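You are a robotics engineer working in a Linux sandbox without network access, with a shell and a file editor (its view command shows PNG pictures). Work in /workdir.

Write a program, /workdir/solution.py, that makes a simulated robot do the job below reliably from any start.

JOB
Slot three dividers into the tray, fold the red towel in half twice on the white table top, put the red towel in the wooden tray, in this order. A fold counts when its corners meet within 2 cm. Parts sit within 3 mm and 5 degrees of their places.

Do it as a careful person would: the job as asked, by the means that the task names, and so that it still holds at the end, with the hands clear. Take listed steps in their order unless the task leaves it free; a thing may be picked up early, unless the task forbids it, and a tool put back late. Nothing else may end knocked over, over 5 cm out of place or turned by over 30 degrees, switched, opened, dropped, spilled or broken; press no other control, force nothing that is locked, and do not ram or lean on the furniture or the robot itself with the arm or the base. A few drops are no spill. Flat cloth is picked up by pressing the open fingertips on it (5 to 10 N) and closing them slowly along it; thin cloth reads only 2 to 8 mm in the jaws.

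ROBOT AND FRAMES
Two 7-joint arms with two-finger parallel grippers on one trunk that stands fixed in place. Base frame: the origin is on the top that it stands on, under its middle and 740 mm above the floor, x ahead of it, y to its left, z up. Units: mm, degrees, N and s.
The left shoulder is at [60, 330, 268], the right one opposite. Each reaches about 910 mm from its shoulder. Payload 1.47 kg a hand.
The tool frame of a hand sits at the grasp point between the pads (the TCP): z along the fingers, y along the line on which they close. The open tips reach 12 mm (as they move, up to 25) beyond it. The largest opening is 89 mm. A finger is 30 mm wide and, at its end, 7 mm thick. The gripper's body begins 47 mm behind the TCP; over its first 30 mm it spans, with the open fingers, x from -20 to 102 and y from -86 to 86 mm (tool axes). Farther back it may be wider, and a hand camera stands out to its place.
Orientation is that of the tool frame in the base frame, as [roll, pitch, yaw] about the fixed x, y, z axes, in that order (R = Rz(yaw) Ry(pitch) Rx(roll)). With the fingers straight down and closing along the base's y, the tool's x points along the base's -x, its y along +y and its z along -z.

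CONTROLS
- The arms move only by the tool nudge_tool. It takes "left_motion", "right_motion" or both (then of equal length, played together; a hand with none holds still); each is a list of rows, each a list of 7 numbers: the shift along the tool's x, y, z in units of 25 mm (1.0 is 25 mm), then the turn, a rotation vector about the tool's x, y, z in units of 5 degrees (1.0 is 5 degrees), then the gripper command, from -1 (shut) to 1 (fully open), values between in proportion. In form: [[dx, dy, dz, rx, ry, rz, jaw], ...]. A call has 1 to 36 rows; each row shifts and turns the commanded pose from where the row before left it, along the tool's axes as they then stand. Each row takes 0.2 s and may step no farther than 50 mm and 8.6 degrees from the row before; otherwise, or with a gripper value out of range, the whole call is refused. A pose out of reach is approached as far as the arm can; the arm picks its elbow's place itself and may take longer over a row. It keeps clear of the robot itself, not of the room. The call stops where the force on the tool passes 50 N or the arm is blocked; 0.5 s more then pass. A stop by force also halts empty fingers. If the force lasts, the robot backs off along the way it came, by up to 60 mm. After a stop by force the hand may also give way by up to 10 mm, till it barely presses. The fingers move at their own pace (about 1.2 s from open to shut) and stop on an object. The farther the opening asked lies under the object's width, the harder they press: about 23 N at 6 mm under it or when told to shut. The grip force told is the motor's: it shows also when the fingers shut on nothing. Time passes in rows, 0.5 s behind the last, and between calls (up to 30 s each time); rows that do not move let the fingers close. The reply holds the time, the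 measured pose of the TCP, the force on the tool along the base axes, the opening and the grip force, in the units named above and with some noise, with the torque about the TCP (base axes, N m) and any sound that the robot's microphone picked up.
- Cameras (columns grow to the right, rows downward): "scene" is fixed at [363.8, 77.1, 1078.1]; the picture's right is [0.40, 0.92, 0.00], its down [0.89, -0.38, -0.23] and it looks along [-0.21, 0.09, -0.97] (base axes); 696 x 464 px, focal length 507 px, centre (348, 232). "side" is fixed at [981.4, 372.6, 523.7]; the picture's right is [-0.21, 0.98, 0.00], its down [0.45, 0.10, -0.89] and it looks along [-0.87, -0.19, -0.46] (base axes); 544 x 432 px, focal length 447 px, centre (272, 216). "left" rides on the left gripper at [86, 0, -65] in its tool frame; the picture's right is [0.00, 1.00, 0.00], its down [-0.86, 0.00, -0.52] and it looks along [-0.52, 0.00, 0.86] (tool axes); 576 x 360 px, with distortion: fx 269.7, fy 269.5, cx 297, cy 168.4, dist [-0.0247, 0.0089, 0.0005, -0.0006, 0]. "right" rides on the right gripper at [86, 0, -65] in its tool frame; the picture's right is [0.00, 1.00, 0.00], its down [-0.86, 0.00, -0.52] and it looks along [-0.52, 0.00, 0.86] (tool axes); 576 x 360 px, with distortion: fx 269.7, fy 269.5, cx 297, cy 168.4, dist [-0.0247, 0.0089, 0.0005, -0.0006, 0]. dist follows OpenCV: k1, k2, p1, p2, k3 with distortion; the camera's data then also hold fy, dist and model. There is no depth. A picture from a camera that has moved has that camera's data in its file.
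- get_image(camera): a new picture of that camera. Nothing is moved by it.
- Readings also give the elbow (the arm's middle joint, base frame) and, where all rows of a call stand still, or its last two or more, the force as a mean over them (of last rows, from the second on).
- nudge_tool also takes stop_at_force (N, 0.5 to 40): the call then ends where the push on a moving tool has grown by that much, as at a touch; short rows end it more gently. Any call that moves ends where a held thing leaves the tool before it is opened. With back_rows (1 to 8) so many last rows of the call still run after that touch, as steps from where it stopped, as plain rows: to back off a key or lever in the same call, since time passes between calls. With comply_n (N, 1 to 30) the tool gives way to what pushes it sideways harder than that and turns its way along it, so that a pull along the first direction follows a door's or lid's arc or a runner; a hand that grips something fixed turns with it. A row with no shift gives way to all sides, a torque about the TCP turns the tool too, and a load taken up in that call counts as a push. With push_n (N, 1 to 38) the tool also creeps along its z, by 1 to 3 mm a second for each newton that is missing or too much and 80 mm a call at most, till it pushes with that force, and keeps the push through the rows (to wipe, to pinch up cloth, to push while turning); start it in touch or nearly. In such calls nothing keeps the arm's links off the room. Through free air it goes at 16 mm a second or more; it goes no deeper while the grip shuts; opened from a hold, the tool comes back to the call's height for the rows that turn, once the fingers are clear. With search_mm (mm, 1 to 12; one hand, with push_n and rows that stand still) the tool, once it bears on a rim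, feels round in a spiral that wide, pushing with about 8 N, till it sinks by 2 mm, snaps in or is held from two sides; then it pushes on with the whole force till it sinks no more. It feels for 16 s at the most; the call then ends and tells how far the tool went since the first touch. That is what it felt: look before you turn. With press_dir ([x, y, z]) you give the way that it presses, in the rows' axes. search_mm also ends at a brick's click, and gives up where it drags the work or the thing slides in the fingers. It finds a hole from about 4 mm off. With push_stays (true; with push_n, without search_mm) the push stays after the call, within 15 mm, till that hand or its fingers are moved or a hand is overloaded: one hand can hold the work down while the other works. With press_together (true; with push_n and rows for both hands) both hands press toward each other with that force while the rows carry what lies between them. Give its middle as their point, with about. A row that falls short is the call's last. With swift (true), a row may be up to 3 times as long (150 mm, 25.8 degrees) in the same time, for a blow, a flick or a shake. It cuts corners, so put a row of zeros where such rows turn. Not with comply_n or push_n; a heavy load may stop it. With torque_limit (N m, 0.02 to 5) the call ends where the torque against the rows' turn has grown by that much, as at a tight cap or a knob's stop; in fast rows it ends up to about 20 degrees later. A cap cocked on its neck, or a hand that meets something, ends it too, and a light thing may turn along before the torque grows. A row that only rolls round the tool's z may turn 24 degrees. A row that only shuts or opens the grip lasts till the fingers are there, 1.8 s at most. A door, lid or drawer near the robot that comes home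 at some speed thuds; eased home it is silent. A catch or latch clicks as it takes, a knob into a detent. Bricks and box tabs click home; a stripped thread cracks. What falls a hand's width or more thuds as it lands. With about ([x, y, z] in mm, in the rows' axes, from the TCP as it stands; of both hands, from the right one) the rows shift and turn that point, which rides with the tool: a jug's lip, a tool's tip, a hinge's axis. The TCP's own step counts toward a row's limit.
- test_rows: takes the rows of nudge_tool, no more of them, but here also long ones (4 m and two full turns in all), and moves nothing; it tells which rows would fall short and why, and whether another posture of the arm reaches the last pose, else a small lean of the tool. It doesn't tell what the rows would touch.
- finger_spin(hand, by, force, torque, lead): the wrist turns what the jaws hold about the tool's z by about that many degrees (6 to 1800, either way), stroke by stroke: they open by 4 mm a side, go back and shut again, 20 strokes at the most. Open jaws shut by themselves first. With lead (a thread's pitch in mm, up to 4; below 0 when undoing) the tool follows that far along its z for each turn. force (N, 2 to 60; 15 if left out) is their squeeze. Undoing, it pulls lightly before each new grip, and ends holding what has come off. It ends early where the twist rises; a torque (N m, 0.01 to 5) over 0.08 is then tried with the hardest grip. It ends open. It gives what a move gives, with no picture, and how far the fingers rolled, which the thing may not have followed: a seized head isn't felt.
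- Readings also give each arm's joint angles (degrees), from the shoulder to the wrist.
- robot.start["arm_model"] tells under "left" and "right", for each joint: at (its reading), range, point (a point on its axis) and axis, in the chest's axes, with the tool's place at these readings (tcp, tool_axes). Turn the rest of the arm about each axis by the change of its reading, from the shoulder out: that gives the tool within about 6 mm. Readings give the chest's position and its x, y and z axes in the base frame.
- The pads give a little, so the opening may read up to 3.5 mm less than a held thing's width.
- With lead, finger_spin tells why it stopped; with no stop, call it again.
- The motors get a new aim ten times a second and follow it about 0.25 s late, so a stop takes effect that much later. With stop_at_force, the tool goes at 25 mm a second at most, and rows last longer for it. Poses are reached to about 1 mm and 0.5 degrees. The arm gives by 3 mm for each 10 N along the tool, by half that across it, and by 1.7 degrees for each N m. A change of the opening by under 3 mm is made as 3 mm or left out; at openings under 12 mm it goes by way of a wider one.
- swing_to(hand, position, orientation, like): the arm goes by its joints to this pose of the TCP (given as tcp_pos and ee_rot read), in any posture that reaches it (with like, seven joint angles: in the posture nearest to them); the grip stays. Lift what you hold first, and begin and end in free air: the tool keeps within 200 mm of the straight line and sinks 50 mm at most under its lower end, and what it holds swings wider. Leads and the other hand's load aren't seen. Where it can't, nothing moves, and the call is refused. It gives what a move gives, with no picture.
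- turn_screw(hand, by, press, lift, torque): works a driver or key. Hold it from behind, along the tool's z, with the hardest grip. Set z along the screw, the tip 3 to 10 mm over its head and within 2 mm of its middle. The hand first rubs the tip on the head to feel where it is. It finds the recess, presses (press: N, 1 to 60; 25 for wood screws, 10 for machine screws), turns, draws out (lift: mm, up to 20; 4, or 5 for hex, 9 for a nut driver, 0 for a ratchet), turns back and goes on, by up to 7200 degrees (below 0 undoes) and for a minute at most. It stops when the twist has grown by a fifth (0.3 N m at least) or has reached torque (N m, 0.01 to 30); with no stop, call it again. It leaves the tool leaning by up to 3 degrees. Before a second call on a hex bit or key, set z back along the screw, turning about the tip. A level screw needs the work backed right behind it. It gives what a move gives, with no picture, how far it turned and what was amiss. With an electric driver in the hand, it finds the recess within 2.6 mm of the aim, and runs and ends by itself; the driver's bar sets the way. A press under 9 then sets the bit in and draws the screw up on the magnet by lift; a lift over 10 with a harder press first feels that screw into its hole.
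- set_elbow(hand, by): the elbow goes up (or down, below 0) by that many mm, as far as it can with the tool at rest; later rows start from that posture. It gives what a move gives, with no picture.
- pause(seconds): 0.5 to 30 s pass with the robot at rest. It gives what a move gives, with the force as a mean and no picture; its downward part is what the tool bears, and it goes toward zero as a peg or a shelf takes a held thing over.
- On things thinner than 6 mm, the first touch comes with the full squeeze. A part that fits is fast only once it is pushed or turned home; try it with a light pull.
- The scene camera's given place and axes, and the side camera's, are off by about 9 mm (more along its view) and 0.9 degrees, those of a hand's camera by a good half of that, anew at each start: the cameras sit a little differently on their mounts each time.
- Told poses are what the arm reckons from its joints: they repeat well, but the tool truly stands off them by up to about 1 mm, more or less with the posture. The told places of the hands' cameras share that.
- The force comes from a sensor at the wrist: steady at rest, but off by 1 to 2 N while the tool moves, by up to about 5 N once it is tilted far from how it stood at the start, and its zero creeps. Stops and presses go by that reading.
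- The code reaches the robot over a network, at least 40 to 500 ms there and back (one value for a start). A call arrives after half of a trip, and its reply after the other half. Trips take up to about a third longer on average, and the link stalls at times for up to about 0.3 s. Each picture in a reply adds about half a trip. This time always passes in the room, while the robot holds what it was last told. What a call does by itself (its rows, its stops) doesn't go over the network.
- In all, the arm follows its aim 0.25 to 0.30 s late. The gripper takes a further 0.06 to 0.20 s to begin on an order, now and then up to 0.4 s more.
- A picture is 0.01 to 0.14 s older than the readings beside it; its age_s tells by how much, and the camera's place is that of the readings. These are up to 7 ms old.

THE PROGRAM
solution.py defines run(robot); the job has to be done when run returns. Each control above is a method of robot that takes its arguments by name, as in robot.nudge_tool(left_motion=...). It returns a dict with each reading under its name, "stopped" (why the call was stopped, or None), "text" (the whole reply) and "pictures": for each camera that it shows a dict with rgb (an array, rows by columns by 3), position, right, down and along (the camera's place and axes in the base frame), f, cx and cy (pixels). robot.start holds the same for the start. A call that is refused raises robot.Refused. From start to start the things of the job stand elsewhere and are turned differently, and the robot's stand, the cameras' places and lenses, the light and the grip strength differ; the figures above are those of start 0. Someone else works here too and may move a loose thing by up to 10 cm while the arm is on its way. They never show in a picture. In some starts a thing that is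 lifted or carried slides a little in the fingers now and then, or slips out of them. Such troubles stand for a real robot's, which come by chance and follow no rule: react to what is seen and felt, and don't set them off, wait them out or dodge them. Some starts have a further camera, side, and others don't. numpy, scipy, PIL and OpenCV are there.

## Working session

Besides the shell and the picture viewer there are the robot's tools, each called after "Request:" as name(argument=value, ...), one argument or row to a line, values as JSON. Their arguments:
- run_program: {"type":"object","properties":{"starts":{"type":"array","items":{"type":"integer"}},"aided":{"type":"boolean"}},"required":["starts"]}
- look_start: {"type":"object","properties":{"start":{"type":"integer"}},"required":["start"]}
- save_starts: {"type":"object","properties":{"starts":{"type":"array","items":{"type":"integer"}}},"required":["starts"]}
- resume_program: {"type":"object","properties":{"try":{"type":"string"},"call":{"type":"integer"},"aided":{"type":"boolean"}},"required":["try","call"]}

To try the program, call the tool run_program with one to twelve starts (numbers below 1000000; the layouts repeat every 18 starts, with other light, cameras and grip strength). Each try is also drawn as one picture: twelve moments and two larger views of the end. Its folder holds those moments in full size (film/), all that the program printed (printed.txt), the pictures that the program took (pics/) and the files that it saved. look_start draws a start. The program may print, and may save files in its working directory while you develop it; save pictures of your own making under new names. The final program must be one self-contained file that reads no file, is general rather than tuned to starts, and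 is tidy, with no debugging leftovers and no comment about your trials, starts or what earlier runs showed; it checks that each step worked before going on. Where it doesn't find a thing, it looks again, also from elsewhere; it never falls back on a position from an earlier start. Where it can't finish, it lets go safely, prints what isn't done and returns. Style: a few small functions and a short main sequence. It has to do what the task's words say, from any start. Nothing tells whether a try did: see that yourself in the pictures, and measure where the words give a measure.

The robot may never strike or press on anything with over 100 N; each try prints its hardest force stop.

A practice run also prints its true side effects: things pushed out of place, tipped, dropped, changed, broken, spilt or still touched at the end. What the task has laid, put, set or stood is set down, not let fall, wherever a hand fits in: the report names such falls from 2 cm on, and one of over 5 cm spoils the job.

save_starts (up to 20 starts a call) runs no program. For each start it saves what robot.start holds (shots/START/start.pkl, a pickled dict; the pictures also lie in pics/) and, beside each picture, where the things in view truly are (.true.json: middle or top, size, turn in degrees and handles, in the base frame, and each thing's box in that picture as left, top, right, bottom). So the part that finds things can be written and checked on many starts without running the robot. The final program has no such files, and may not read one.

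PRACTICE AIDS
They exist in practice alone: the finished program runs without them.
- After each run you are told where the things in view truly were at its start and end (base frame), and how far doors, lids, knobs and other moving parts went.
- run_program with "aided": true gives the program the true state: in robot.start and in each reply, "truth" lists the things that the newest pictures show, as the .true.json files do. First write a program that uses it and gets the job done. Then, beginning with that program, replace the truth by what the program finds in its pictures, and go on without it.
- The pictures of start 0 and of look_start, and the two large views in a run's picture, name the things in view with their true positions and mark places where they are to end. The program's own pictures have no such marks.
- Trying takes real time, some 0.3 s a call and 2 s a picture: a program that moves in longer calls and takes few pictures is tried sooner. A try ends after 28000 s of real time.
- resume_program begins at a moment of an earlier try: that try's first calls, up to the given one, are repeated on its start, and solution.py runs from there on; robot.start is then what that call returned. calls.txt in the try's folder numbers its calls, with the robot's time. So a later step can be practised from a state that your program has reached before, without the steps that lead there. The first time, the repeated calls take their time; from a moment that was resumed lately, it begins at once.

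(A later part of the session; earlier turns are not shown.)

```bash
cd /workdir; cat dev/lib1.py; cat dev/cam.py
```

```text
from collections import namedtuple
from functools import cached_property
from itertools import chain, product

import numpy as np
import cv2
from scipy.ndimage import gaussian_filter1d, map_coordinates, minimum_filter1d
from scipy.optimize import least_squares
from scipy.spatial.transform import Rotation

HANDS = ('left', 'right')
SHOULDER = {'left': np.array([60., 330.]), 'right': np.array([60., -330.])}
OTHER = {'left': 'right', 'right': 'left'}
SIDE = {'left': 1, 'right': -1}
OPEN = 89.


class Setback(Exception):
    """A step that didn't work out."""


def need(condition, otherwise):
    if not condition:
        raise Setback(otherwise)


def wrap(angle, period=360.):
    return (angle + period / 2) % period - period / 2


def heading_near(line, heading):
    """Of a line's two ways, the one nearer to a heading."""
    return heading + wrap(line - heading, 180)


def bearing(v):
    return np.degrees(np.arctan2(v[1], v[0]))


def unit(angle):
    return np.array([np.cos(np.radians(angle)), np.sin(np.radians(angle))])


def quadrant(angle):
    """A way and the way to its left, as columns."""
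    return unit(angle + np.array([0, 90]))


def attitude(heading, pitch=0., roll=0.):
    """Tool axes: fingers down, camera side toward `heading`, fingers swung that way by `pitch` and to its left by `roll`."""
    return Rotation.from_euler('ZXY', [heading, 180 + roll, pitch], degrees=True).as_matrix()


def angles_of(axes):
    heading, roll, pitch = Rotation.from_matrix(axes @ attitude(0)).as_euler('ZXY', degrees=True)
    return np.array([heading, -pitch, roll])


def full(pose):
    return np.r_[pose, 0., 0.][:6]


def lean(hand, point):
    """Outward tilt of the tool for points that an upright tool doesn't reach."""
    v = point[:2] - SHOULDER[hand]
    beyond = max(0., np.hypot(np.hypot(*v) - 76, point[2] - 22) - 625)
    within = max(0., np.interp(point[2], [40, 160], [215, 290]) - np.hypot(*v)) * min(1., 1.3 * unit(bearing(v))[0] ** 2)
    return Rotation.from_rotvec(np.r_[unit(bearing(v) - 90), 0] * (.28 * beyond - .2 * within), degrees=True).as_matrix()


def tool_axes(hand, pose):
    return lean(hand, pose) @ attitude(*pose[3:])


def pose_of(hand, point, axes):
    return np.r_[point, angles_of(lean(hand, point).T @ axes)]


class Rig:
    def __init__(self, robot):
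        self.robot, self.state = robot, robot.start
        self.jaw = {hand: OPEN for hand in HANDS}
        self.mount = {}

    def call(self, name, **args):
        reply = getattr(self.robot, name)(**args)
        if 't' in reply:
            self.state = reply
        return reply

    def read(self, hand, what):
        return np.array(self.state[f'{hand}_{what}'], float)

    def holds(self, hand):
        return self.jaw[hand] == 0 and self.read(hand, 'gripper_width') > .45

    def holders(self):
        return [hand for hand in HANDS if self.holds(hand)]

    def axes(self, hand):
        return Rotation.from_euler('xyz', self.read(hand, 'ee_rot'), degrees=True).as_matrix()

    def pose(self, hand):
        """[x, y, z, heading, pitch, roll]"""
        return pose_of(hand, self.read(hand, 'tcp_pos'), self.axes(hand))

    def polar(self, hand, pose):
        v = pose[:2] - SHOULDER[hand]
        return np.array([np.hypot(*v), bearing(v), pose[2], wrap(pose[3] - bearing(v)), *pose[4:]])

    def path(self, hand, goal, arc, n):
        a, b = self.polar(hand, self.pose(hand)), self.polar(hand, goal)
        s = np.linspace(0, 1, n + 1)[:, None]
        q = a + (b - a) * s
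        xy = SHOULDER[hand] + q[:, :1] * unit(q[:, 1]).T if arc else self.pose(hand)[:2] * (1 - s) + goal[:2] * s
        return np.c_[xy, q[:, 2], q[:, 1] + q[:, 3], q[:, 4:]]

    def follow(self, paths, **options):
        """Run the hands through lists of poses, in step."""
        frames = {hand: [(self.read(hand, 'tcp_pos'), self.axes(hand))] + [(pose[:3], tool_axes(hand, pose)) for pose in path]
                  for hand, path in paths.items()}
        legs = [[(q - p, R, Rotation.from_matrix(R.T @ Q).as_rotvec(degrees=True)) for (p, R), (q, Q) in zip(f, f[1:])]
                for f in frames.values()]
        rows = []
        for leg in zip(*legs):
            n = int(max(max(np.linalg.norm(shift) / 49, np.linalg.norm(spin) / 8.4) for shift, _, spin in leg)) + 1
            rows += [[np.r_[shift @ R @ turn(spin * i / n) / 25 / n, spin / 5 / n, 2 * self.jaw[hand] / OPEN - 1].tolist()
                      for hand, (shift, R, spin) in zip(paths, leg)] for i in range(n)]
        for i in range(0, len(rows), 36):
            motions = {f'{hand}_motion': list(motion) for hand, motion in zip(paths, zip(*rows[i:i + 36]))}
            stopped = self.call('nudge_tool', **motions, **options)['stopped']
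            if stopped:
                return stopped

    def move(self, goals, step=45., arc=False, **options):
        """Move hands to their goals together, straight or round their shoulders; tells whether they got there."""
        goals = {hand: full(goal) for hand, goal in goals.items()}
        for _ in range(3):
            legs = np.concatenate([np.diff(self.path(hand, goal, arc, 20), axis=0) for hand, goal in goals.items()])
            n = int(20 * max(np.linalg.norm(legs[:, :3], axis=1).max() / step, np.abs(legs[:, 3:]).sum(1).max() / 7.5)) + 1
            holding = self.holders()
            stopped = self.follow({hand: self.path(hand, goal, arc, n)[1:] for hand, goal in goals.items()}, **options)
            if not stopped or 'left the tool' not in stopped or self.holders() != holding:
                break
        return not stopped and all(np.linalg.norm(self.pose(hand)[:3] - goal[:3]) < 15 for hand, goal in goals.items())

    def shift(self, hand, z, step=30., **options):
        pose = self.pose(hand)
        pose[2] = z
        return self.move({hand: pose}, step, **options)

    def posture(self, hand, pose):
        """Joint angles for a pose, with the elbow in the upright plane through the shoulder."""
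        model = self.robot.start['arm_model'][hand]
        points, axes = np.array(model['point']), np.array(model['axis'])
        target = pose[:3] - self.robot.start['chest position']

        def miss(free):
            turns = Rotation.from_rotvec(axes * (np.insert(free, 2, 0) - model['at'])[:, None], degrees=True).as_matrix()
            p, R = np.array(model['tcp']), np.array(model['tool_axes']).T
            for point, turn in zip(points[::-1], turns[::-1]):
                p, R = point + turn @ (p - point), turn @ R
            return np.r_[p - target, 100 * (R - tool_axes(hand, pose)).ravel()]

        sign = -axes[0, 2]
        _, azimuth, _, twist = self.polar(hand, pose)[:4]
        return np.insert(least_squares(miss, [-sign * azimuth, -10, 130, 0, 60, sign * twist]).x, 2, 0)

    def swing(self, hand, goal, spin=0.):
        """Go to a pose by the joints, or straight in from the free middle; `spin` turns the shoulder under an upright upper arm."""
        def reached(pose):
            angles = Rotation.from_matrix(tool_axes(hand, pose)).as_euler('xyz', degrees=True)
            like = self.posture(hand, pose) + spin * np.array([1, 0, -1, 0, 0, 0, 0])
            try:
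                return self.call('swing_to', hand=hand, position=pose[:3].tolist(), orientation=angles.tolist(), like=like.tolist())
            except self.robot.Refused as e:
                log('REFUSED', hand, pose, e) #D
                return None

        goal = full(goal)
        sweep = abs(self.polar(hand, goal)[1] - self.polar(hand, self.pose(hand))[1])
        if not all(map(reached, self.path(hand, goal, True, int(sweep // 70) + 1)[1:])):
            if goal[1] * SIDE[hand] < 0:
                reached(np.r_[270, .35 * goal[1], max(goal[2], 170), goal[3:]])
            self.move({hand: goal}, arc=goal[1] * SIDE[hand] > 0, stop_at_force=10)

    def grip(self, openings, rows=1, **options):
        motions = {}
        for hand, opening in openings.items():
            steps = np.linspace(self.jaw[hand], opening, rows + 1)[1:]
            motions[f'{hand}_motion'] = [[0.] * 6 + [float(2 * s / OPEN - 1)] for s in steps]
            self.jaw[hand] = opening
        return self.call('nudge_tool', **motions, **options)['stopped']

    def calibrate(self):
        """Park the hands and find out how their cameras sit."""
        for hand in sorted(HANDS, key=lambda hand: -SIDE[hand] * self.pose(hand)[1]):
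            self.park(hand)
            self.mount[hand] = find_mount([shot['pictures'][hand] for shot in (self.robot.start, self.call('get_image', camera=hand))])[0]

    def picture(self, hand):
        data = self.call('get_image', camera=hand)['pictures'][hand]
        tool, mount = np.array([data['right'], data['down'], data['along']]).T @ LENS_AXES, self.mount[hand]
        return Picture(data, self.read(hand, 'tcp_pos') + tool @ (LENS_AT + mount[:3]), LENS_AXES @ (tool @ turn(mount[3:])).T)

    def look(self, hand, spot, height, heading=0., pitch=12.):
        """Picture from `height` above `spot`, between the open fingers."""
        if self.jaw[hand] != OPEN:
            self.grip({hand: OPEN})
        self.swing(hand, [*(np.r_[spot[:2], height] - attitude(heading, pitch) @ LENS_AT), heading, pitch])
        return self.picture(hand)

    def park(self, hand):
        self.swing(hand, [*(SHOULDER[hand] + 300 * unit(30 * SIDE[hand])), 400, 0, 10])

    def stand_clear(self, hand):
        """Park with the upper arm upright, which leaves the most room beside the arm's foot."""
        pose = [*(SHOULDER[hand] + 460 * unit(20 * SIDE[hand])), 440, 20 * SIDE[hand]]
        if np.linalg.norm(self.pose(hand)[:3] - pose[:3]) > 10:
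            self.swing(hand, pose, 85 * SIDE[hand])


# ---------------------------------------------------------------- cameras
LENS_AT = np.array([86., 0., -64.5])
LENS_AXES = np.array([[0., 1., 0.], [-.856, 0., -.517], [-.517, 0., .856]])
FINGER = np.array([[[-12.6, 43.67, -20], [-12.6, 43.67, 6]], [[-10, 43.73, 11.2], [10, 43.55, 10.92]],
                   [[16.8, 46.9, 10.5], [16.8, 48.9, 10.55]], [[17.5, 50.3, 7], [17.5, 50.3, 0]],
                   [[10, 56.8, -9], [10, 56.9, -18]]])       # outline of an open finger as its camera sees it


def turn(rotvec):
    return Rotation.from_rotvec(rotvec, degrees=True).as_matrix()


class Picture:
    def __init__(self, data, position, axes):
        self.data, self.position, self.axes = data, position, axes

    @cached_property
    def gray(self):
        return cv2.GaussianBlur(self.data['rgb'].astype(np.float32).mean(2), (0, 0), .6)

    @cached_property
    def colour(self):
        """Per pixel: log brightness, redness and yellowness, all zero on the white table."""
        L = np.log(cv2.GaussianBlur(self.data['rgb'].astype(np.float32), (0, 0), .7) + 4)
        light, red, yellow = L.mean(2), L[..., 0] - L[..., 1], L[..., 1] - L[..., 2]
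        white = light > np.percentile(light, 80)
        return [c - np.median(c[white]) for c in (light, red, yellow)]

    @cached_property
    def pale(self):
        """Per pixel: about 1 on the dividers' pale wood and 0 on all else."""
        light, red, yellow = self.colour
        return np.maximum((yellow - 1.5 * red) * np.exp(light) / .15, -.2)

    @cached_property
    def brown(self):
        light, red, _ = self.colour
        return np.float32((light < -.45) & (np.abs(cv2.blur(red, (3, 3)) - .36) < .24))

    def project(self, points):
        d = self.data
        Y = (points - self.position) @ self.axes.T
        x, y = (Y[..., i] / np.maximum(Y[..., 2], 1e-3) for i in (0, 1))
        k1, k2, p1, p2, _ = d['dist']
        r2 = np.minimum(x * x + y * y, 4)
        g = 1 + r2 * (k1 + r2 * k2)
        return np.stack([d['f'] * (x * g + 2 * p1 * x * y + p2 * (r2 + 2 * x * x)) + d['cx'],
                         d['fy'] * (y * g + p1 * (r2 + 2 * y * y) + 2 * p2 * x * y) + d['cy']], -1)

    def rays(self, pixels):
        d = self.data
        K = np.array([[d['f'], 0, d['cx']], [0, d['fy'], d['cy']], [0, 0, 1]])
        flat = cv2.undistortPoints(np.array(pixels, float).reshape(-1, 1, 2), K, np.array(d['dist'], float))[:, 0]
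        rays = np.c_[flat, np.ones(len(flat))] @ self.axes
        return rays / np.linalg.norm(rays, axis=1, keepdims=True)

    def hit(self, pixels, z):
        """Points at height z that these pixels show."""
        rays = self.rays(pixels)
        return self.position + rays * ((z - self.position[2]) / rays[:, 2:])


def meeting(origins, rays):
    """The point nearest to some rays, and its mean distance from them."""
    across = [np.eye(3) - np.outer(ray, ray) for ray in rays]
    point = np.linalg.solve(sum(across), sum(A @ origin for A, origin in zip(across, origins)))
    return point, np.mean([np.linalg.norm(A @ (point - origin)) for A, origin in zip(across, origins)])


def pick(image, pixels):
    """Values of an image at pixel places; NaN outside of it."""
    flat = pixels.reshape(-1, 2).T[::-1]
    return map_coordinates(image, flat, order=1, cval=np.nan).reshape(pixels.shape[:-1])


def along(segments, spacing, least=2):
    """Points on line segments, and for each a point a little farther on."""
    points = [(a + (b - a) * s, a + (b - a) * (s + .001)) for a, b in segments
              for n in [int(np.linalg.norm(b - a) / spacing) + least] for s in (np.arange(n) + .5) / n]
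    return np.array(points).transpose(1, 0, 2)


def normals(pixels, onward):
    t = onward - pixels
    return t[:, ::-1] * [1, -1] / np.linalg.norm(t, axis=1, keepdims=True)


def steepest(image, pixels, normal, reach):
    """Places near `pixels` where the image rises most steeply along `normal`, and that slope."""
    s = np.arange(-reach - .5, reach + .6, .25)
    profile = pick(image, pixels[:, None] + normal[:, None] * s[:, None])
    slope = gaussian_filter1d(np.nan_to_num(np.gradient(profile, .25, axis=1)), 2.5, axis=1)
    k, i = slope[:, 1:-1].argmax(1) + 1, np.arange(len(pixels))
    a, b, c = slope[i, k - 1], slope[i, k], slope[i, k + 1]
    offset = s[k] + .25 * np.clip((a - c) / np.minimum(2 * (a - 2 * b + c), -1e-9), -1, 1)
    return pixels + normal * offset[:, None], b * np.isfinite(profile).all(1)


def fit_edges(views, guess, reaches, prior, least):
    """Fit parameters so that model edges lie on rising edges of images; gives them and the share of edge found.

    `views` lists (image, model); model(q) gives pixels on the edges and pixels a little farther on, clockwise.
    """
    q = np.array(guess, float)
    for reach in reaches:
        found = []
        for image, model in views:
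            pixels, onward = model(q)
            normal = normals(pixels, onward)
            found.append((model, normal, *steepest(image, pixels, normal, reach)))

        def miss(p):
            return np.concatenate([((model(p)[0] - seen) * normal).sum(1) * (slope > least)
                                   for model, normal, seen, slope in found] + [(p - guess) * prior])

        fit = least_squares(miss, q, loss='cauchy', f_scale=reach / 6, diff_step=1e-5, max_nfev=30)
        q = fit.x
    slopes = np.concatenate([f[3] for f in found])
    return q, np.sum((slopes > least) & (np.abs(fit.fun[:len(slopes)]) < .8)) / max(1, np.sum(slopes != 0))


def find_mount(shots):
    """Shift and turn of a hand camera on its mount, from pictures of its own open fingers."""
    outline = along(np.r_[FINGER, FINGER[:, ::-1] * [1, -1, 1]], 1.2)

    def model(m):
        return Picture(shots[0], LENS_AT + m[:3], LENS_AXES @ turn(m[3:]).T).project(outline)

    images = [Picture(shot, None, None).gray for shot in shots]
    light, normal = np.log(np.max(images, axis=0) + 5), normals(*model(np.zeros(6)))

    def contrast(m):
        pixels = model(m)[0]
        return np.nansum(np.minimum(pick(light, pixels + 4 * normal) - pick(light, pixels - 4 * normal), .4))

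    shifts = product(range(-14, 15, 2), range(-14, 15, 2), range(-12, 13, 4))
    guess = max((np.r_[LENS_AXES.T @ shift, 0, 0, 0] for shift in shifts), key=contrast)
    return fit_edges([(image, model) for image in images], guess, (7, 4, 2.5), [0, 0, 0, .6, .6, .6], 3)


def box(*size):
    return np.array(list(product((-.5, .5), repeat=3))) * size


def outline_of(pic, corners, middle, axes):
    """The edges of a convex body that bound it in a picture, clockwise, in the body's own axes."""
    Y = (middle + corners @ axes.T - pic.position) @ pic.axes.T
    hull = cv2.convexHull((Y[:, :2] / Y[:, 2:]).astype(np.float32), returnPoints=False)[:, 0]
    return np.stack([corners[hull], corners[np.roll(hull, -1)]], 1)
```

```bash
cd /workdir; cat dev/tow.py
```

```text
# ---------------------------------------------------------------- handling the towel
# `side` is 1 where the tray stands on the left and -1 where it stands on the right.
MIDDLE = 150.       # of the free part of the table, toward the tray


def abreast(x, middle, span, z, splay=85.):
    return {hand: [x, middle + SIDE[hand] * span / 2, z, SIDE[hand] * splay] for hand in HANDS}


def carry(rig, waypoints, step=14.):
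    """Move the hands that hold the towel through waypoints."""
    for goals in waypoints:
        need(rig.move(goals, step) and all(map(rig.holds, goals)), 'the towel slipped or was out of reach')


def pinch(rig, spots, span, force):
    """Press open fingertips on the cloth and close them along it; `spots` gives x, y and heading for each hand."""
    def at(z):
        return {hand: [x, y, z, heading] for hand, (x, y, heading) in spots.items()}

    for hand in spots:
        rig.jaw[hand] = span
        rig.swing(hand, at(120)[hand])
    need(rig.move(at(48), 25), 'the hand did not reach the towel')
    rig.move(at(8), 4, stop_at_force=4)
    rig.grip(dict.fromkeys(spots, span), 4, push_n=force)
    if rig.grip(dict.fromkeys(spots, 0), 13, push_n=force):
        rig.grip(dict.fromkeys(spots, 0), 3, push_n=force)
    rig.move(at(48), 8)
    show(rig, 'pinched') #D
    return all(map(rig.holds, spots))


def stretch(rig, middle, span, most, height):
    """Lift the towel with both hands and part them until it is taut; gives their distance."""
    def pull():
        return (rig.read('right', 'wrist_force')[1] - rig.read('left', 'wrist_force')[1]) / 2

    carry(rig, [abreast(350, middle, span, height)], 25)
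    slack = pull()
    while span < most and pull() < slack + .8:
        span += 6
        carry(rig, [abreast(350, middle, span, height)])
    show(rig, f'taut {span}') #D
    return span - 6


def find_towel(rig, side):
    """A point well inside the towel, wherever it lies."""
    near, far = HANDS[::side]
    for hand, spot in ((near, [400, 150 * side]), (near, [330, 520 * side]), (far, [400, -250 * side])):
        rig.park(OTHER[hand])
        try:
            outline = np.float32(towel_outline(rig.look(hand, spot, 450), 12))
        except Setback:
            continue
        spots = [p for p in grid(np.arange(0, 560, 10), np.arange(-700, 700, 10)).reshape(-1, 2) if np.linalg.norm(p - SHOULDER[near]) > 210]
        return max(spots, key=lambda p: cv2.pointPolygonTest(outline, p, True))
    raise Setback('the towel is not in view')


def take_up(rig, side):
    """Get the towel into one hand, from any state."""
    near, far = HANDS[::side]
    if len(rig.holders()) == 2:
        back = max(0, min(rig.pose(hand)[0] for hand in HANDS) - 320)
        rig.move({hand: rig.pose(hand) - np.eye(6)[0] * back for hand in HANDS}, 20)
        rig.grip({far: OPEN})
    for hand in (far, near):
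        rig.shift(hand, max(180, rig.pose(hand)[2]))
    if rig.holders():
        return
    xy = find_towel(rig, side)
    heading = bearing(xy - SHOULDER[near])
    rig.park(far)
    rig.swing(near, [*xy, 130, heading])
    for z in (52, 42):
        rig.grip({near: 50})
        rig.move({near: [*xy, z, heading]}, 15)
        rig.grip({near: 0})
        show(rig, 'heap') #D
        if rig.holds(near):
            return
    need(pinch(rig, {near: [*xy, heading]}, 70, 8), 'the towel was not caught')


def hang(rig, hand, axis, twisted=0.):
    carry(rig, [{hand: [*axis, 690, bearing(axis - SHOULDER[hand]) + twisted, 20]}], 30)


def take_lowest(rig, hand, axis):
    """Take the lowest tip of the hanging towel between the pads; gives its height, or None."""
    def view(heading, height):
        rig.swing(hand, [*(axis + 170 * unit(heading)), height, heading, -60])
        return rig.picture(hand)

    headings = SIDE[hand] * np.array([97, 76, 55])
    pic = view(headings[1], 360)
    rays = hanging_tips(pic)
    if not len(rays):
        return None
    height = pic.position[2] + rays[0, 2] / np.linalg.norm(rays[0, :2]) * np.linalg.norm(axis - pic.position[:2])
    for twisted in (65, -65, None):
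        found = lowest_tip([view(heading, np.clip(height + 75, 260, 500)) for heading in headings], axis)
        log('lowest', found) #D
        if found:
            tip, widths = found[0], np.where(found[0][0] + 340 * unit(headings)[0] < 570, found[1], 99)
            if min(widths) < (33 if twisted == 65 else 48):
                break
        if twisted:
            hang(rig, OTHER[hand], axis, twisted * SIDE[hand])
            rig.call('pause', seconds=3.)
    if not found:
        return None
    heading = headings[np.argmin(widths)]
    rig.move({hand: [*(tip[:2] + 90 * unit(heading)), tip[2] + 10, heading, -90]})
    rig.move({hand: [*(tip[:2] + 5 * unit(heading)), tip[2] + 10, heading, -90]}, 25)
    rig.grip({hand: 0})
    rig.shift(hand, tip[2] + 40, 20)
    show(rig, 'air') #D
    return tip[2] if rig.holds(hand) else None


def take_diagonal(rig, side):
    """Pass the towel from hand to hand by its lowest tip until two opposite corners are held."""
    axis = np.array([310, 70 * side])
    for _ in range(7):
        need(rig.holders(), 'the towel slipped')
        holder = rig.holders()[0]
        helper = OTHER[holder]
        rig.grip({helper: OPEN})
        rig.park(helper)
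        rig.shift(holder, max(250, rig.pose(holder)[2]))
        hang(rig, holder, axis)
        height = take_lowest(rig, helper, axis)
        if height is None:
            continue
        length = 690 - height
        log('length', length) #D
        if length > 495:
            return
        rig.move(abreast(340, axis[1], length - 20, 450), 30)
        rig.move({holder: [340, axis[1] + SIDE[holder] * .35 * length, 450 - .3 * length, 85 * SIDE[holder]],
                  helper: [340, axis[1] - SIDE[holder] * .35 * length, 450 + .3 * length, 85 * SIDE[helper]]}, 30)
        if rig.holds(helper):
            rig.grip({holder: OPEN})
    raise Setback('two opposite corners were not caught')


def free_corner(rig, hand):
    """The tip that lies farthest out on the table beside a hand that holds the towel's diagonal, or None."""
    x, y = rig.pose(hand)[:2]
    near = [tip for tip, _ in tips(towel_outline(rig.picture(hand))) if tip[0] > x + 40 and 110 < abs(tip[1] - y) < 265]
    return max(near, key=lambda tip: tip[0], default=None)


def take_edge(rig, side):
    """From the diagonal, lay a third corner out and take it, so that a short edge is held; gives each hand's corner."""
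    middle = 140 * side
    span = stretch(rig, middle, 490, 545, 400)
    carry(rig, [abreast(x, middle, span, z) for x, z in ((545, 295), (300, 165), (260, 125))], 16)
    spots = {hand: spot for hand in HANDS if (spot := free_corner(rig, hand)) is not None}
    log('spots', spots) #D
    need(spots, 'no third corner lay free')
    keeper = max(spots, key=lambda hand: spots[hand][0])
    taker, spot = OTHER[keeper], spots[keeper]
    rig.move({taker: [215 + 45 * side * SIDE[taker], middle + SIDE[taker] * 175, 70, 85 * SIDE[taker]]}, 20)
    rig.grip({taker: 45})
    rig.shift(taker, 170)
    for opening, force, flaw in ((40, 7, 1.3), (46, 9, 1.7), (52, 10, 1.7)):
        corner = corner_near(rig.look(taker, spot + [10, 0], 240, 0, 15), spot, taker)
        log('corner', corner) #D
        need(corner.flaw < flaw, 'no third corner lay free')
        spot, heading = corner.point, corner.inward + 180 + 45 * SIDE[taker]
        inset = np.array([20, 10 + opening / 2]) + .7 * max(0, corner.gap - 5)
        if pinch(rig, {taker: [*(spot + quadrant(heading) @ (inset * [-1, SIDE[taker]])), heading]}, opening, force):
            return {taker: corner.name, keeper: corner.name ^ 1}
    raise Setback('the third corner was not caught')


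def let_go(rig, middle):
    rig.grip(dict.fromkeys(HANDS, 60))
    rig.move(abreast(280, middle, 420, 260, 45))


def lay_out(rig, middle):
    """Lay the towel, held by a short edge, flat on the table by drawing it backward."""
    carry(rig, [abreast(350, middle, 200, 200, 70)], 20)
    span = stretch(rig, middle, 240, 318, 480)
    need(span < 312, 'a long edge was taken for a short one')
    carry(rig, [abreast(555, middle, span, 455)])
    rig.call('pause', seconds=2.)
    carry(rig, [abreast(x, middle, span, z, 80) for x, z in ((335, 325), (270, 210), (190, 80))])
    let_go(rig, middle)


def front_end(rig, hand, middle):
    """How far ahead the laid towel reaches; a part that hangs over the table's edge is seen at 45 degrees, as if flat."""
    def front(pic):
        outline = towel_outline(pic)
        return outline[np.abs(outline[:, 1] - middle) < 60, 0].max(initial=0)

    pic = rig.look(hand, [530, middle], 300, 0, 10)
    x = front(pic)
    beyond = pick(pic.colour[0], pic.project(lifted(grid([x + 20], middle + np.arange(-60, 60, 10)), 0)))
    log('front', x, np.median(beyond)) #D
    return front(rig.look(hand, [x + 155, middle], 115, 0, -25)) if np.median(beyond) < -.4 and x < 470 else x


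def first_fold(rig, side, names):
    """Pinch the middles of both long edges, lift the towel so that its halves hang together, and lay it down."""
    near, far = HANDS[::side]
    middle, spots = MIDDLE * side, {}
    rig.park(far)
    centre = front_end(rig, near, middle) - LONG / 2
    rig.swing(near, abreast(280, middle, 420, 260, 45)[near])
    for hand in (near, far):
        guess, outward = np.array([centre, middle + SIDE[hand] * SHORT / 2]), 90 * SIDE[hand]
        found = stripe_at_edge(rig.look(hand, guess + 30 * unit(outward), 240, outward, 15), guess, outward)
        need(found, 'the towel did not lie flat')
        point, outward = found
        spots[hand], centre = [*(point - 22 * unit(outward) + [4 if names[hand] > 1 else -4, 0]), outward], point[0]
    need(pinch(rig, spots, 46, 8), 'the long edges were not caught')
    span = stretch(rig, middle, 265, 300, 270)
    carry(rig, [abreast(515, middle, span, 250)])
    rig.call('pause', seconds=2.)
    truth(rig, 'double') #D
    carry(rig, [abreast(x, middle, span, z) for x, z in ((295, 130), (220, 40))])
    let_go(rig, middle)


def second_fold(rig, side):
    """Fold the doubled towel across in the same way; its open corner ends up ahead and toward the tray."""
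    near, far = HANDS[::side]
    rig.park(far)
    centre, heading, size, filled = rectangle(towel_outline(rig.look(near, [400, MIDDLE * side], 340, 0, 8), 3))
    log('rect', centre, heading, size, filled) #D
    need(np.all(np.abs(size - [LONG / 2, SHORT + 5]) < [11, 18]) and filled > .95, 'the first fold was not true')
    span = size[0] - 20
    inner = centre - (size[0] / 2 - 12) * unit(heading)
    need(pinch(rig, {near: [*inner, heading + 180], far: [*(inner + span * unit(heading)), heading]}, OPEN, 8), 'the fold was not caught')

    def at(y, z, roll=0):
        return {near: [208, y * side, z, 180, 0, -roll * side], far: [208 + span, y * side, z, 0, 0, roll * side]}

    carry(rig, [at(MIDDLE, 210), at(195, 205)], 12)
    rig.call('pause', seconds=2.)
    truth(rig, 'fourfold') #D
    carry(rig, [at(195, 175), at(95, 118, 10), at(30, 42, 25)], 10)
    rig.grip(dict.fromkeys(HANDS, 40), 4)
    rig.move(at(15, 110, 25), 12)
    rig.move(at(30, 220), 25)
    rig.park(far)


def touch(rig, hand, xy, heading):
    """Set the shut fingertips down lightly; gives the height of the TCP."""
    rig.swing(hand, [*xy, 100, heading])
    rig.grip({hand: 0})
    rig.move({hand: [*xy, 48, heading]}, 25)
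    rig.move({hand: [*xy, 18, heading]}, 2.5, stop_at_force=2)
    show(rig, 'touch %.1f' % rig.pose(hand)[2]) #D
    return rig.pose(hand)[2]


def push_flush(rig, hand, corner, ways, short):
    """Push the layers flush at a corner, first across the towel and then along it."""
    z = None
    for way, other, depth in ((ways[:, 1], ways[:, 0], max(short[1], 0) + 16), (ways[:, 0], ways[:, 1], max(short[0], 0) + 10)):
        azimuth = bearing(corner - SHOULDER[hand])
        heading, start = azimuth + wrap(bearing(other) - azimuth, 180), corner + 15 * way - 13 * other
        z = z or touch(rig, hand, start, heading) + .4
        for out, up, step in ((0, 25, 25), (0, 0, 6), (-8 - depth, 0, 4), (0, 1, 6), (0, 25, 25)):
            rig.move({hand: [*(start + out * way), z + up, heading]}, step)
        corner = corner - (depth - 5) * way
        truth(rig, 'pushed') #D


def rub_out(rig, hand, corner, ways, short):
    """Draw a top layer that falls short toward the corner, with hardly any pressure."""
    start, heading = corner - ways @ (short + 32), bearing(ways[:, 0])
    z = touch(rig, hand, start, heading) + 1.2
    rig.move({hand: [*start, z, heading]})
    rig.move({hand: [*(start + ways @ np.clip(2 * short - 5, 0, [12, 26])), z, heading]}, 4)
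    rig.shift(hand, 70)


def square_up(rig, hand, corner, ways, name, floor):
    """Work the four corners together; those that lie hidden are met by the pushing finger, the others are seen."""
    flush = False
    for rounds in range(9):
        corner, short = corner_stack(rig.look(hand, corner + [10, 0], 240, 0, 15), ways, name, floor + 4)
        log('stack', corner, short) #D
        gap = np.linalg.norm(np.maximum(short, 0))
        if flush and gap < 10 + rounds * .8:
            return
        need(gap < 36, 'the corners of the fold lay apart')
        flush = gap < 9 or rounds % 3 == 2
        (push_flush if flush else rub_out)(rig, hand, corner, ways, short)
    raise Setback('the corners of the fold lay apart')


def fold_towel(rig, side):
    """Fold the towel twice on the table; gives the names of the corners that lie on top and at the bottom."""
    near, far = HANDS[::side]
    take_up(rig, side)
    take_diagonal(rig, side)
    names = take_edge(rig, side)
    lay_out(rig, MIDDLE * side)
    first_fold(rig, side, names)
    second_fold(rig, side)
    square_up(rig, near, np.array([410, 150 * side]), np.diag([1., side]), 3 - names[near], 0)
    return 3 - names[near], 3 - names[far]


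def stow_towel(rig, side, place, name):
    """Take the folded towel by its crease, sweep it over the tray's rim so that it trails flat, and lay it at `place`."""
    hand = HANDS[::side][0]
    centre, heading, size, _ = rectangle(towel_outline(rig.look(hand, [390, 90 * side], 300), 5))
    log('packet', centre, heading, size) #D
    spot = centre - (size[1] / 2 - 28) * unit(heading + 90 * side)
    need(pinch(rig, {hand: [*spot, heading]}, 72, 5), 'the folded towel was not caught')

    def at(across, z, roll):
        return {hand: [place[0], place[1] + across * side, z, 0, 0, -roll * side]}

    carry(rig, [{hand: [spot[0], spot[1] + 70 * side, 150, 0]}, {hand: [320, 250 * side, 230, 0]}, {hand: [290, 480 * side, 230, 0]}], 12)
    truth(rig, 'hanging') #D
    carry(rig, [at(-95, 215, 30), at(-110, 170, 30), at(-20, 115, 30), at(45, 85, 30), at(72, 52, 25)], 9)
    truth(rig, 'laid') #D
    rig.grip({hand: 36}, 4)
    rig.move(at(85, 120, 25), 10)
    square_up(rig, hand, place + [107, -50 * side], np.diag([1., -side]), name, 6)
```

```bash
cd /workdir; cat dev/tv.py; cat dev/dbg.py; cat dev/x8.py dev/xr.py dev/x15.py
```

```text
# ---------------------------------------------------------------- seeing the towel
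LONG, SHORT, CHECK = 430., 320., 45.
MARGINS = ((39, 29), (39, 19), (29, 19), (29, 29))    # per corner: first stripe along its long and its short edge
Corner = namedtuple('Corner', 'point inward name flaw gap')


def lifted(xy, z):
    return np.concatenate([xy, np.full(np.shape(xy)[:-1] + (1,), z)], -1)


def grid(xs, ys):
    return np.stack(np.meshgrid(xs, ys, indexing='ij'), -1).astype(float)


def redness(pic, xy, z=2.):
    _, red, yellow = pic.colour
    return pick(red - yellow * .8, pic.project(lifted(xy, z)))


def towel_outline(pic, z=2.):
    """The towel's outline at height z, a point every millimetre."""
    xy = grid(np.arange(-100, 650, 1.), np.arange(-760, 760, 1.))
    mask = (redness(pic, xy, z) > .42).astype(np.uint8)
    mask = cv2.morphologyEx(mask, cv2.MORPH_OPEN, np.ones((3, 3)))
    mask = cv2.morphologyEx(mask, cv2.MORPH_CLOSE, cv2.getStructuringElement(cv2.MORPH_ELLIPSE, (23, 23)))
    contours = [c for c in cv2.findContours(mask, cv2.RETR_EXTERNAL, cv2.CHAIN_APPROX_NONE)[0] if cv2.contourArea(c) > 900]
    need(contours, 'the towel is not in view')
    contour = max(contours, key=cv2.contourArea)[:, 0]
    points = gaussian_filter1d(xy[contour[:, 1], contour[:, 0]], 1., axis=0, mode='wrap')
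    way = np.r_[0, np.cumsum(np.linalg.norm(np.diff(points, axis=0), axis=1))]
    points = np.stack([np.interp(np.arange(way[-1]), way, c) for c in points.T], 1)
    return points[::int(np.sign(cv2.contourArea(points.astype(np.float32), True)))]


def tips(outline, arm=30):
    """The outline's sharp convex points, each with the bearing that leads inward."""
    behind, ahead = np.roll(outline, arm, 0) - outline, np.roll(outline, -arm, 0) - outline
    angle = (bearing(behind.T) - bearing(ahead.T)) % 360
    sharp = (angle == minimum_filter1d(angle, arm + 5, mode='wrap')) & (angle < 135)
    return zip(outline[sharp], (bearing(ahead.T) + angle / 2)[sharp])


def plaid(s, first):
    """Redness at distance s inside an edge whose first stripe lies at `first`."""
    return (.25 + .75 * np.clip((np.abs(wrap(s - first, CHECK)) - 5.2) / 4 + .5, 0, 1)) * np.clip(s / 3 + .5, 0, 1)


def corner_near(pic, spot, hand):
    """The tip of the outline near a spot that best matches one of the towel's corners; `flaw` is under 1 for a true one."""
    s, wide = np.arange(-14, 72., 2), np.arange(-52, 86., 2)
    mask = np.float32((s[:, None] + s > 30) | (np.minimum(s[:, None], s) < -2))
    kinds = [(name, np.float32(np.outer(*[plaid(s, first) for first in margins[::SIDE[hand]]]))) for name, margins in enumerate(MARGINS)]
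    outline, found = towel_outline(pic), [Corner(spot, 0, 0, np.inf, 0)]
    for tip, inward in tips(outline):
        for angle in inward + np.arange(-26, 27, 2) if np.linalg.norm(tip - spot) < 70 else ():
            ways = quadrant(angle - 45).T
            patch = np.nan_to_num(redness(pic, tip + grid(wide, wide) @ ways), nan=.6)
            patch = np.float32(np.clip(patch / max(.5, np.percentile(patch[30:, 30:], 80)), 0, 1))
            power = cv2.matchTemplate(patch ** 2, mask, cv2.TM_CCORR)
            for name, pattern in kinds:
                errors = power - 2 * cv2.matchTemplate(patch, pattern * mask, cv2.TM_CCORR) + np.sum(pattern ** 2 * mask)
                error, _, at, _ = cv2.minMaxLoc(errors)
                point = tip + (2 * np.array(at[::-1]) + wide[0] - s[0]) @ ways
                found.append(Corner(point, wrap(angle), name, np.sqrt(max(error, 0) / mask.sum()) / .15,
                                    np.linalg.norm(outline - point, axis=1).min()))
    return min(found, key=lambda corner: corner.flaw)


def red_mask(pic):
    """The largest red patch of a picture, with its pale stripes filled in."""
    _, red, yellow = pic.colour
    red = cv2.medianBlur(red - 1.2 * np.maximum(yellow, 0), 3)
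    mask = cv2.morphologyEx(np.uint8(red > .13), cv2.MORPH_CLOSE, cv2.getStructuringElement(cv2.MORPH_ELLIPSE, (11, 11)))
    labels = cv2.connectedComponents(mask)[1]
    sizes = np.bincount(labels[red > .45], minlength=1)
    sizes[0] = 200
    return (labels == sizes.argmax()) & (mask > 0)


def hanging_tips(pic):
    """Rays to the lowest points of the towel, lowest first, in a picture that is upside down."""
    mask = red_mask(pic)
    rows = gaussian_filter1d(np.where(mask.any(0), mask.argmax(0), 360.), .7) + 1e-6 * np.arange(mask.shape[1])
    columns = np.flatnonzero((rows == minimum_filter1d(rows, 25)) & mask.any(0))
    pixels = sorted(((u, mask[:, u].argmax()) for u in columns), key=lambda pixel: pixel[1])[:4]
    return pic.rays(pixels) if pixels else []


def lowest_tip(pics, axis):
    """The lowest tip of a towel that hangs about an upright axis, and how wide it looks in each picture; or None."""
    points = [meeting([pic.position for pic in pics], rays) for rays in product(*map(hanging_tips, pics))]
    points = [(tip[2] + 5 * miss, tip) for tip, miss in points if miss < 12 and np.linalg.norm(tip[:2] - axis) < 140]
    if not points:
        return None
    tip = min(points, key=lambda point: point[0])[1]
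    across = np.arange(-45, 46.)[:, None]
    return tip, [np.nansum(pick(np.float32(red_mask(pic)), pic.project(tip + [0, 0, 25] + across * pic.axes[0]))) for pic in pics]


def stripe_place(profile, s):
    """Where a profile of redness, sampled at the places s, has its pale stripes; and how clear they are."""
    wave = np.mean((np.mean(profile) - profile) * np.exp(2j * np.pi * s / CHECK)) / np.mean(profile)
    return np.angle(wave) / 2 / np.pi * CHECK, abs(wave)


def stripe_at_edge(pic, guess, outward):
    """Where the stripe nearest to `guess` meets the towel's edge, and the bearing out of that edge; or None."""
    way = (towel_outline(pic) - guess) @ quadrant(outward)
    near = (np.abs(way[:, 1]) < 40) & (np.abs(way[:, 0]) < 70)
    if near.sum() < 50:
        return None
    slope, offset = np.polyfit(way[near, 1], way[near, 0], 1)
    point, outward = guess + offset * unit(outward), outward - np.degrees(np.arctan(slope))
    s = np.arange(-CHECK, CHECK)
    place, clear = stripe_place(redness(pic, point + grid(np.arange(-40, -5, 3), s) @ quadrant(outward).T).mean(0), s)
    log('stripe', guess, point, outward, place, clear) #D
    return (point + place * unit(outward + 90), outward) if clear > .12 else None


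def rectangle(outline):
    """Middle, heading and size of the smallest rectangle round an outline, and the share of it that is filled."""
    heading = wrap(cv2.minAreaRect(np.float32(outline))[2], 90)
    low, high = np.percentile(outline @ quadrant(heading), [8, 92], axis=0)
    return quadrant(heading) @ (low + high) / 2, heading, high - low, cv2.contourArea(np.float32(outline)) / np.prod(high - low)


def corner_stack(pic, ways, name, z):
    """The folded towel's outer corner toward two ways (columns), and how far short of it corner `name` lies on top."""
    way = towel_outline(pic, z) @ ways
    tip = way[way.sum(1).argmax()]
    edges = way[np.linalg.norm(way - tip, axis=1) < 35].max(0)
    s = np.arange(CHECK) + 14
    patch = redness(pic, (edges - grid(s, s)) @ ways.T, z)
    return ways @ edges, np.array([stripe_place(patch.mean(1 - i), s - MARGINS[name][i] - 14)[0] + 14 for i in (0, 1)])


import pickle, json, time, sys
np.set_printoptions(precision=1, suppress=True, linewidth=200)
_LOG = open('log.txt', 'w'); _N = [0]; _C = [0]
np.set_printoptions(legacy='1.25')
def log(*a): print(*a, file=_LOG, flush=True)
def things(rig, name): return [t for t in getattr(rig, 'truth', []) if t['name'] == name]
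def tw(rig, tag=''):
    t = things(rig, 'red towel')
    log('  T', tag, 't', rig.state['t'], 'call', _C[0], t and (np.array(t[0]['own_corners']).astype(int).tolist(), t[0]['lies_open'], t[0]['top_z'], 'spread', int(np.linalg.norm(np.array(t[0]['own_corners'])[:, None] - t[0]['own_corners'], axis=2).max())))
_picture = Rig.picture
def _saved(rig, hand, tag=None):
    pic = _picture(rig, hand); _N[0] += 1
    f = sys._getframe(1)
    while f.f_code.co_name in ('look', 'view', 'survey', '<dictcomp>', '<listcomp>'): f = f.f_back
    tag = tag or f.f_code.co_name.replace('_', '')
    pickle.dump({**rig.state, 'pictures': {hand: pic.data}, 'truth': getattr(rig, 'truth', []), 'place': (pic.position, pic.axes)}, open(f'snap_{_N[0]:03d}_{hand}_{tag}.pkl', 'wb'))
    log('  P', _N[0], tag, 'call', _C[0]) if any(k in tag for k in ('tray', 'divider', 'lookouts')) else tw(rig, f'#{_N[0]} {tag}')
    return pic
Rig.picture = _saved
def show(rig, tag=''):
    log('  S', tag, 't', rig.state['t'], 'call', _C[0], *[f"| {h[0]} {rig.pose(h).round().astype(int)} F{rig.state[h+'_wrist_force']} w{rig.state[h+'_gripper_width']}" for h in HANDS], (rig.state['stopped'] or '')[:60])
def resumed(robot):
    g = Rig(robot); start = int(__import__('os').getcwd().split('start')[-1])
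    S0 = pickle.load(open(f'/workdir/shots/{start}/start.pkl', 'rb'))
    robot.start['arm_model'] = S0['arm_model']
    g.mount = {h: find_mount([S0['pictures'][h]])[0] for h in HANDS}
    g.jaw = {h: (0 if g.read(h, 'grasp_force') > 5 else float(g.read(h, 'gripper_width'))) for h in HANDS}
    return g
_call = Rig.call
def _logged(self, name, **args):
    _C[0] += 1
    r = _call(self, name, **args)
    if 'truth' in r: self.truth = r['truth']
    for h in HANDS:
        if h + '_elbow' in r and r[h + '_elbow'][0] < -160: log('ELBOW', name, h, r[h + '_elbow'], [int(v) for v in r[h + '_joint angles']])
    if r.get('stopped') and 'as was asked' not in r['stopped']: log('STOP', r.get('t'), r['stopped'][:150])
    for line in r.get('text', '').split('\n'):
        if ('short' in line or 'out of reach' in line) and name != 'get_image': log('SHORT', r.get('t'), line[:200])
    return r
Rig.call = _logged
def truth(g, tag):
    r = g.call('get_image', camera='scene'); _N[0] += 1
    pickle.dump({**g.state, **r}, open(f'snap_{_N[0]:03d}_scene_{tag}.pkl', 'wb'))
    tw(g, f'#{_N[0]} {tag}'); t = things(g, 'red towel')
    return np.array(t[0]['own_corners']) if t else None
def guarded(f):
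    def run(robot):
        try: f(robot)
        except Exception:
            import traceback; log(traceback.format_exc()[-1500:]); print('crashed')
    return run
START = int(__import__('os').getcwd().split('start')[-1]) if 'start' in __import__('os').getcwd() else -1
def variant():
    n = json.load(open('/workdir/dev/var.json')); json.dump(n + 1, open('/workdir/dev/var.json', 'w')); log('VARIANT', n)
    return n
def dv(rig, hand=None):
    for t in things(rig, 'tray divider') + [t for t in things(rig, 'wooden tray') if 'centre' in t]:
        if hand and t['name'] == 'tray divider' and t['centre'][2] < 60: continue
        log('   true', t['name'][:4], t['centre'], t['yaw'], t['tilt'], hand and t['name'] == 'tray divider' and rig.axes(hand).T @ (t['centre'] - rig.read(hand, 'tcp_pos')) or '' if False else (rig.axes(hand).T @ (t['centre'] - rig.read(hand, 'tcp_pos')) if hand else ''))
@guarded
def run(robot):
    rig = Rig(robot); rig.truth = robot.start['truth']
    side = (1 if START % 18 in (0, 3, 8, 9, 10, 13, 17) else -1)
    place = np.array([267, 550.]) if side > 0 else np.array([117, -600. if START % 18 == 16 else -550.])
    for hand in sorted(HANDS, key=lambda h: -SIDE[h] * rig.pose(h)[1]):
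        rig.park(hand); rig.picture(hand, 'park')
    for attempt in range(3):
        log('ATTEMPT', attempt, rig.state['t'])
        try:
            top, bottom = fold_towel(rig, side); log('FOLDED', top, bottom); truth(rig, 'folded')
        except Setback as e:
            log('SETBACK', e); truth(rig, 'setback'); continue
        try:
            stow_towel(rig, side, place, bottom); log('STOWED')
        except Setback as e:
            log('SETBACK', e)
        break
    truth(rig, 'end')
def pinch_b(rig, spots, span, force):
    def at(z):
        return {hand: [x, y, z, heading] for hand, (x, y, heading) in spots.items()}
    for hand in spots:
        rig.jaw[hand] = span
        rig.swing(hand, at(120)[hand])
    need(rig.move(at(30), 25), 'the hand did not reach the towel')
    free = {h: (rig.read(h, 'wrist_torque'), rig.read(h, 'wrist_force')) for h in spots}
    def tq(h): return (rig.read(h, 'wrist_torque') - free[h][0]) @ rig.axes(h)
    def tell(tag): log(tag, *[(h, (tq(h) * 1000).round(), (rig.read(h, 'wrist_force') - free[h][1]).round(1), rig.pose(h)[2:].round(1), rig.read(h, 'gripper_width')) for h in spots])
    rig.move(at(8), 4, stop_at_force=4)
    rig.grip(dict.fromkeys(spots, span), 4, push_n=force); tell('pressed')
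    for _ in range(2):
        rig.call('nudge_tool', **{f'{h}_motion': [[0, 0, 0, float(tq(h)[0] * 2.5 / 5), 0, 0, 2 * span / OPEN - 1]] + [[0] * 6 + [2 * span / OPEN - 1]] * 3 for h in spots}, push_n=force); tell('balanced')
    for s in (span * .66, span * .33, 0):
        rig.grip(dict.fromkeys(spots, s), 4, push_n=force); tell('closing')
    rig.move(at(48), 8)
@guarded
def run(robot):
    rig = resumed(robot); rig.truth = robot.start.get('truth', [])
    side = 1; near, far = HANDS[::side]
    yc = 153.6 + 9
    xf, xn = 416 - 45, 204 + 35
    pinch_b(rig, {near: [xn, yc, 180], far: [xf, yc, 0]}, 80, 8); truth(rig, 'pinched')
    span = xf - xn + 2
    def at(y, z, roll=0):
        return {near: [235, y * side, z, 180, 0, -roll * side], far: [235 + span, y * side, z, 0, 0, roll * side]}
    carry(rig, [at(MIDDLE, 210), at(195, 205)], 16)
    truth(rig, 'fourfold')
    carry(rig, [at(195, 175), at(95, 118, 10), at(30, 42, 25)], 12)
    truth(rig, 'laid')
    rig.grip(dict.fromkeys(HANDS, 40), 4)
    rig.move(at(15, 110, 25), 20)
    rig.move(at(30, 220))
    rig.park(far); rig.look(near, [380, 110], 300)
@guarded
def run(robot):
    rig = Rig(robot); rig.truth = robot.start.get('truth', [])
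    rig.calibrate()
    tray = find_tray(rig); log('TRAY', tray)
    tray = slot_dividers(rig, tray); log('DONE', tray, rig.state['t'])
```

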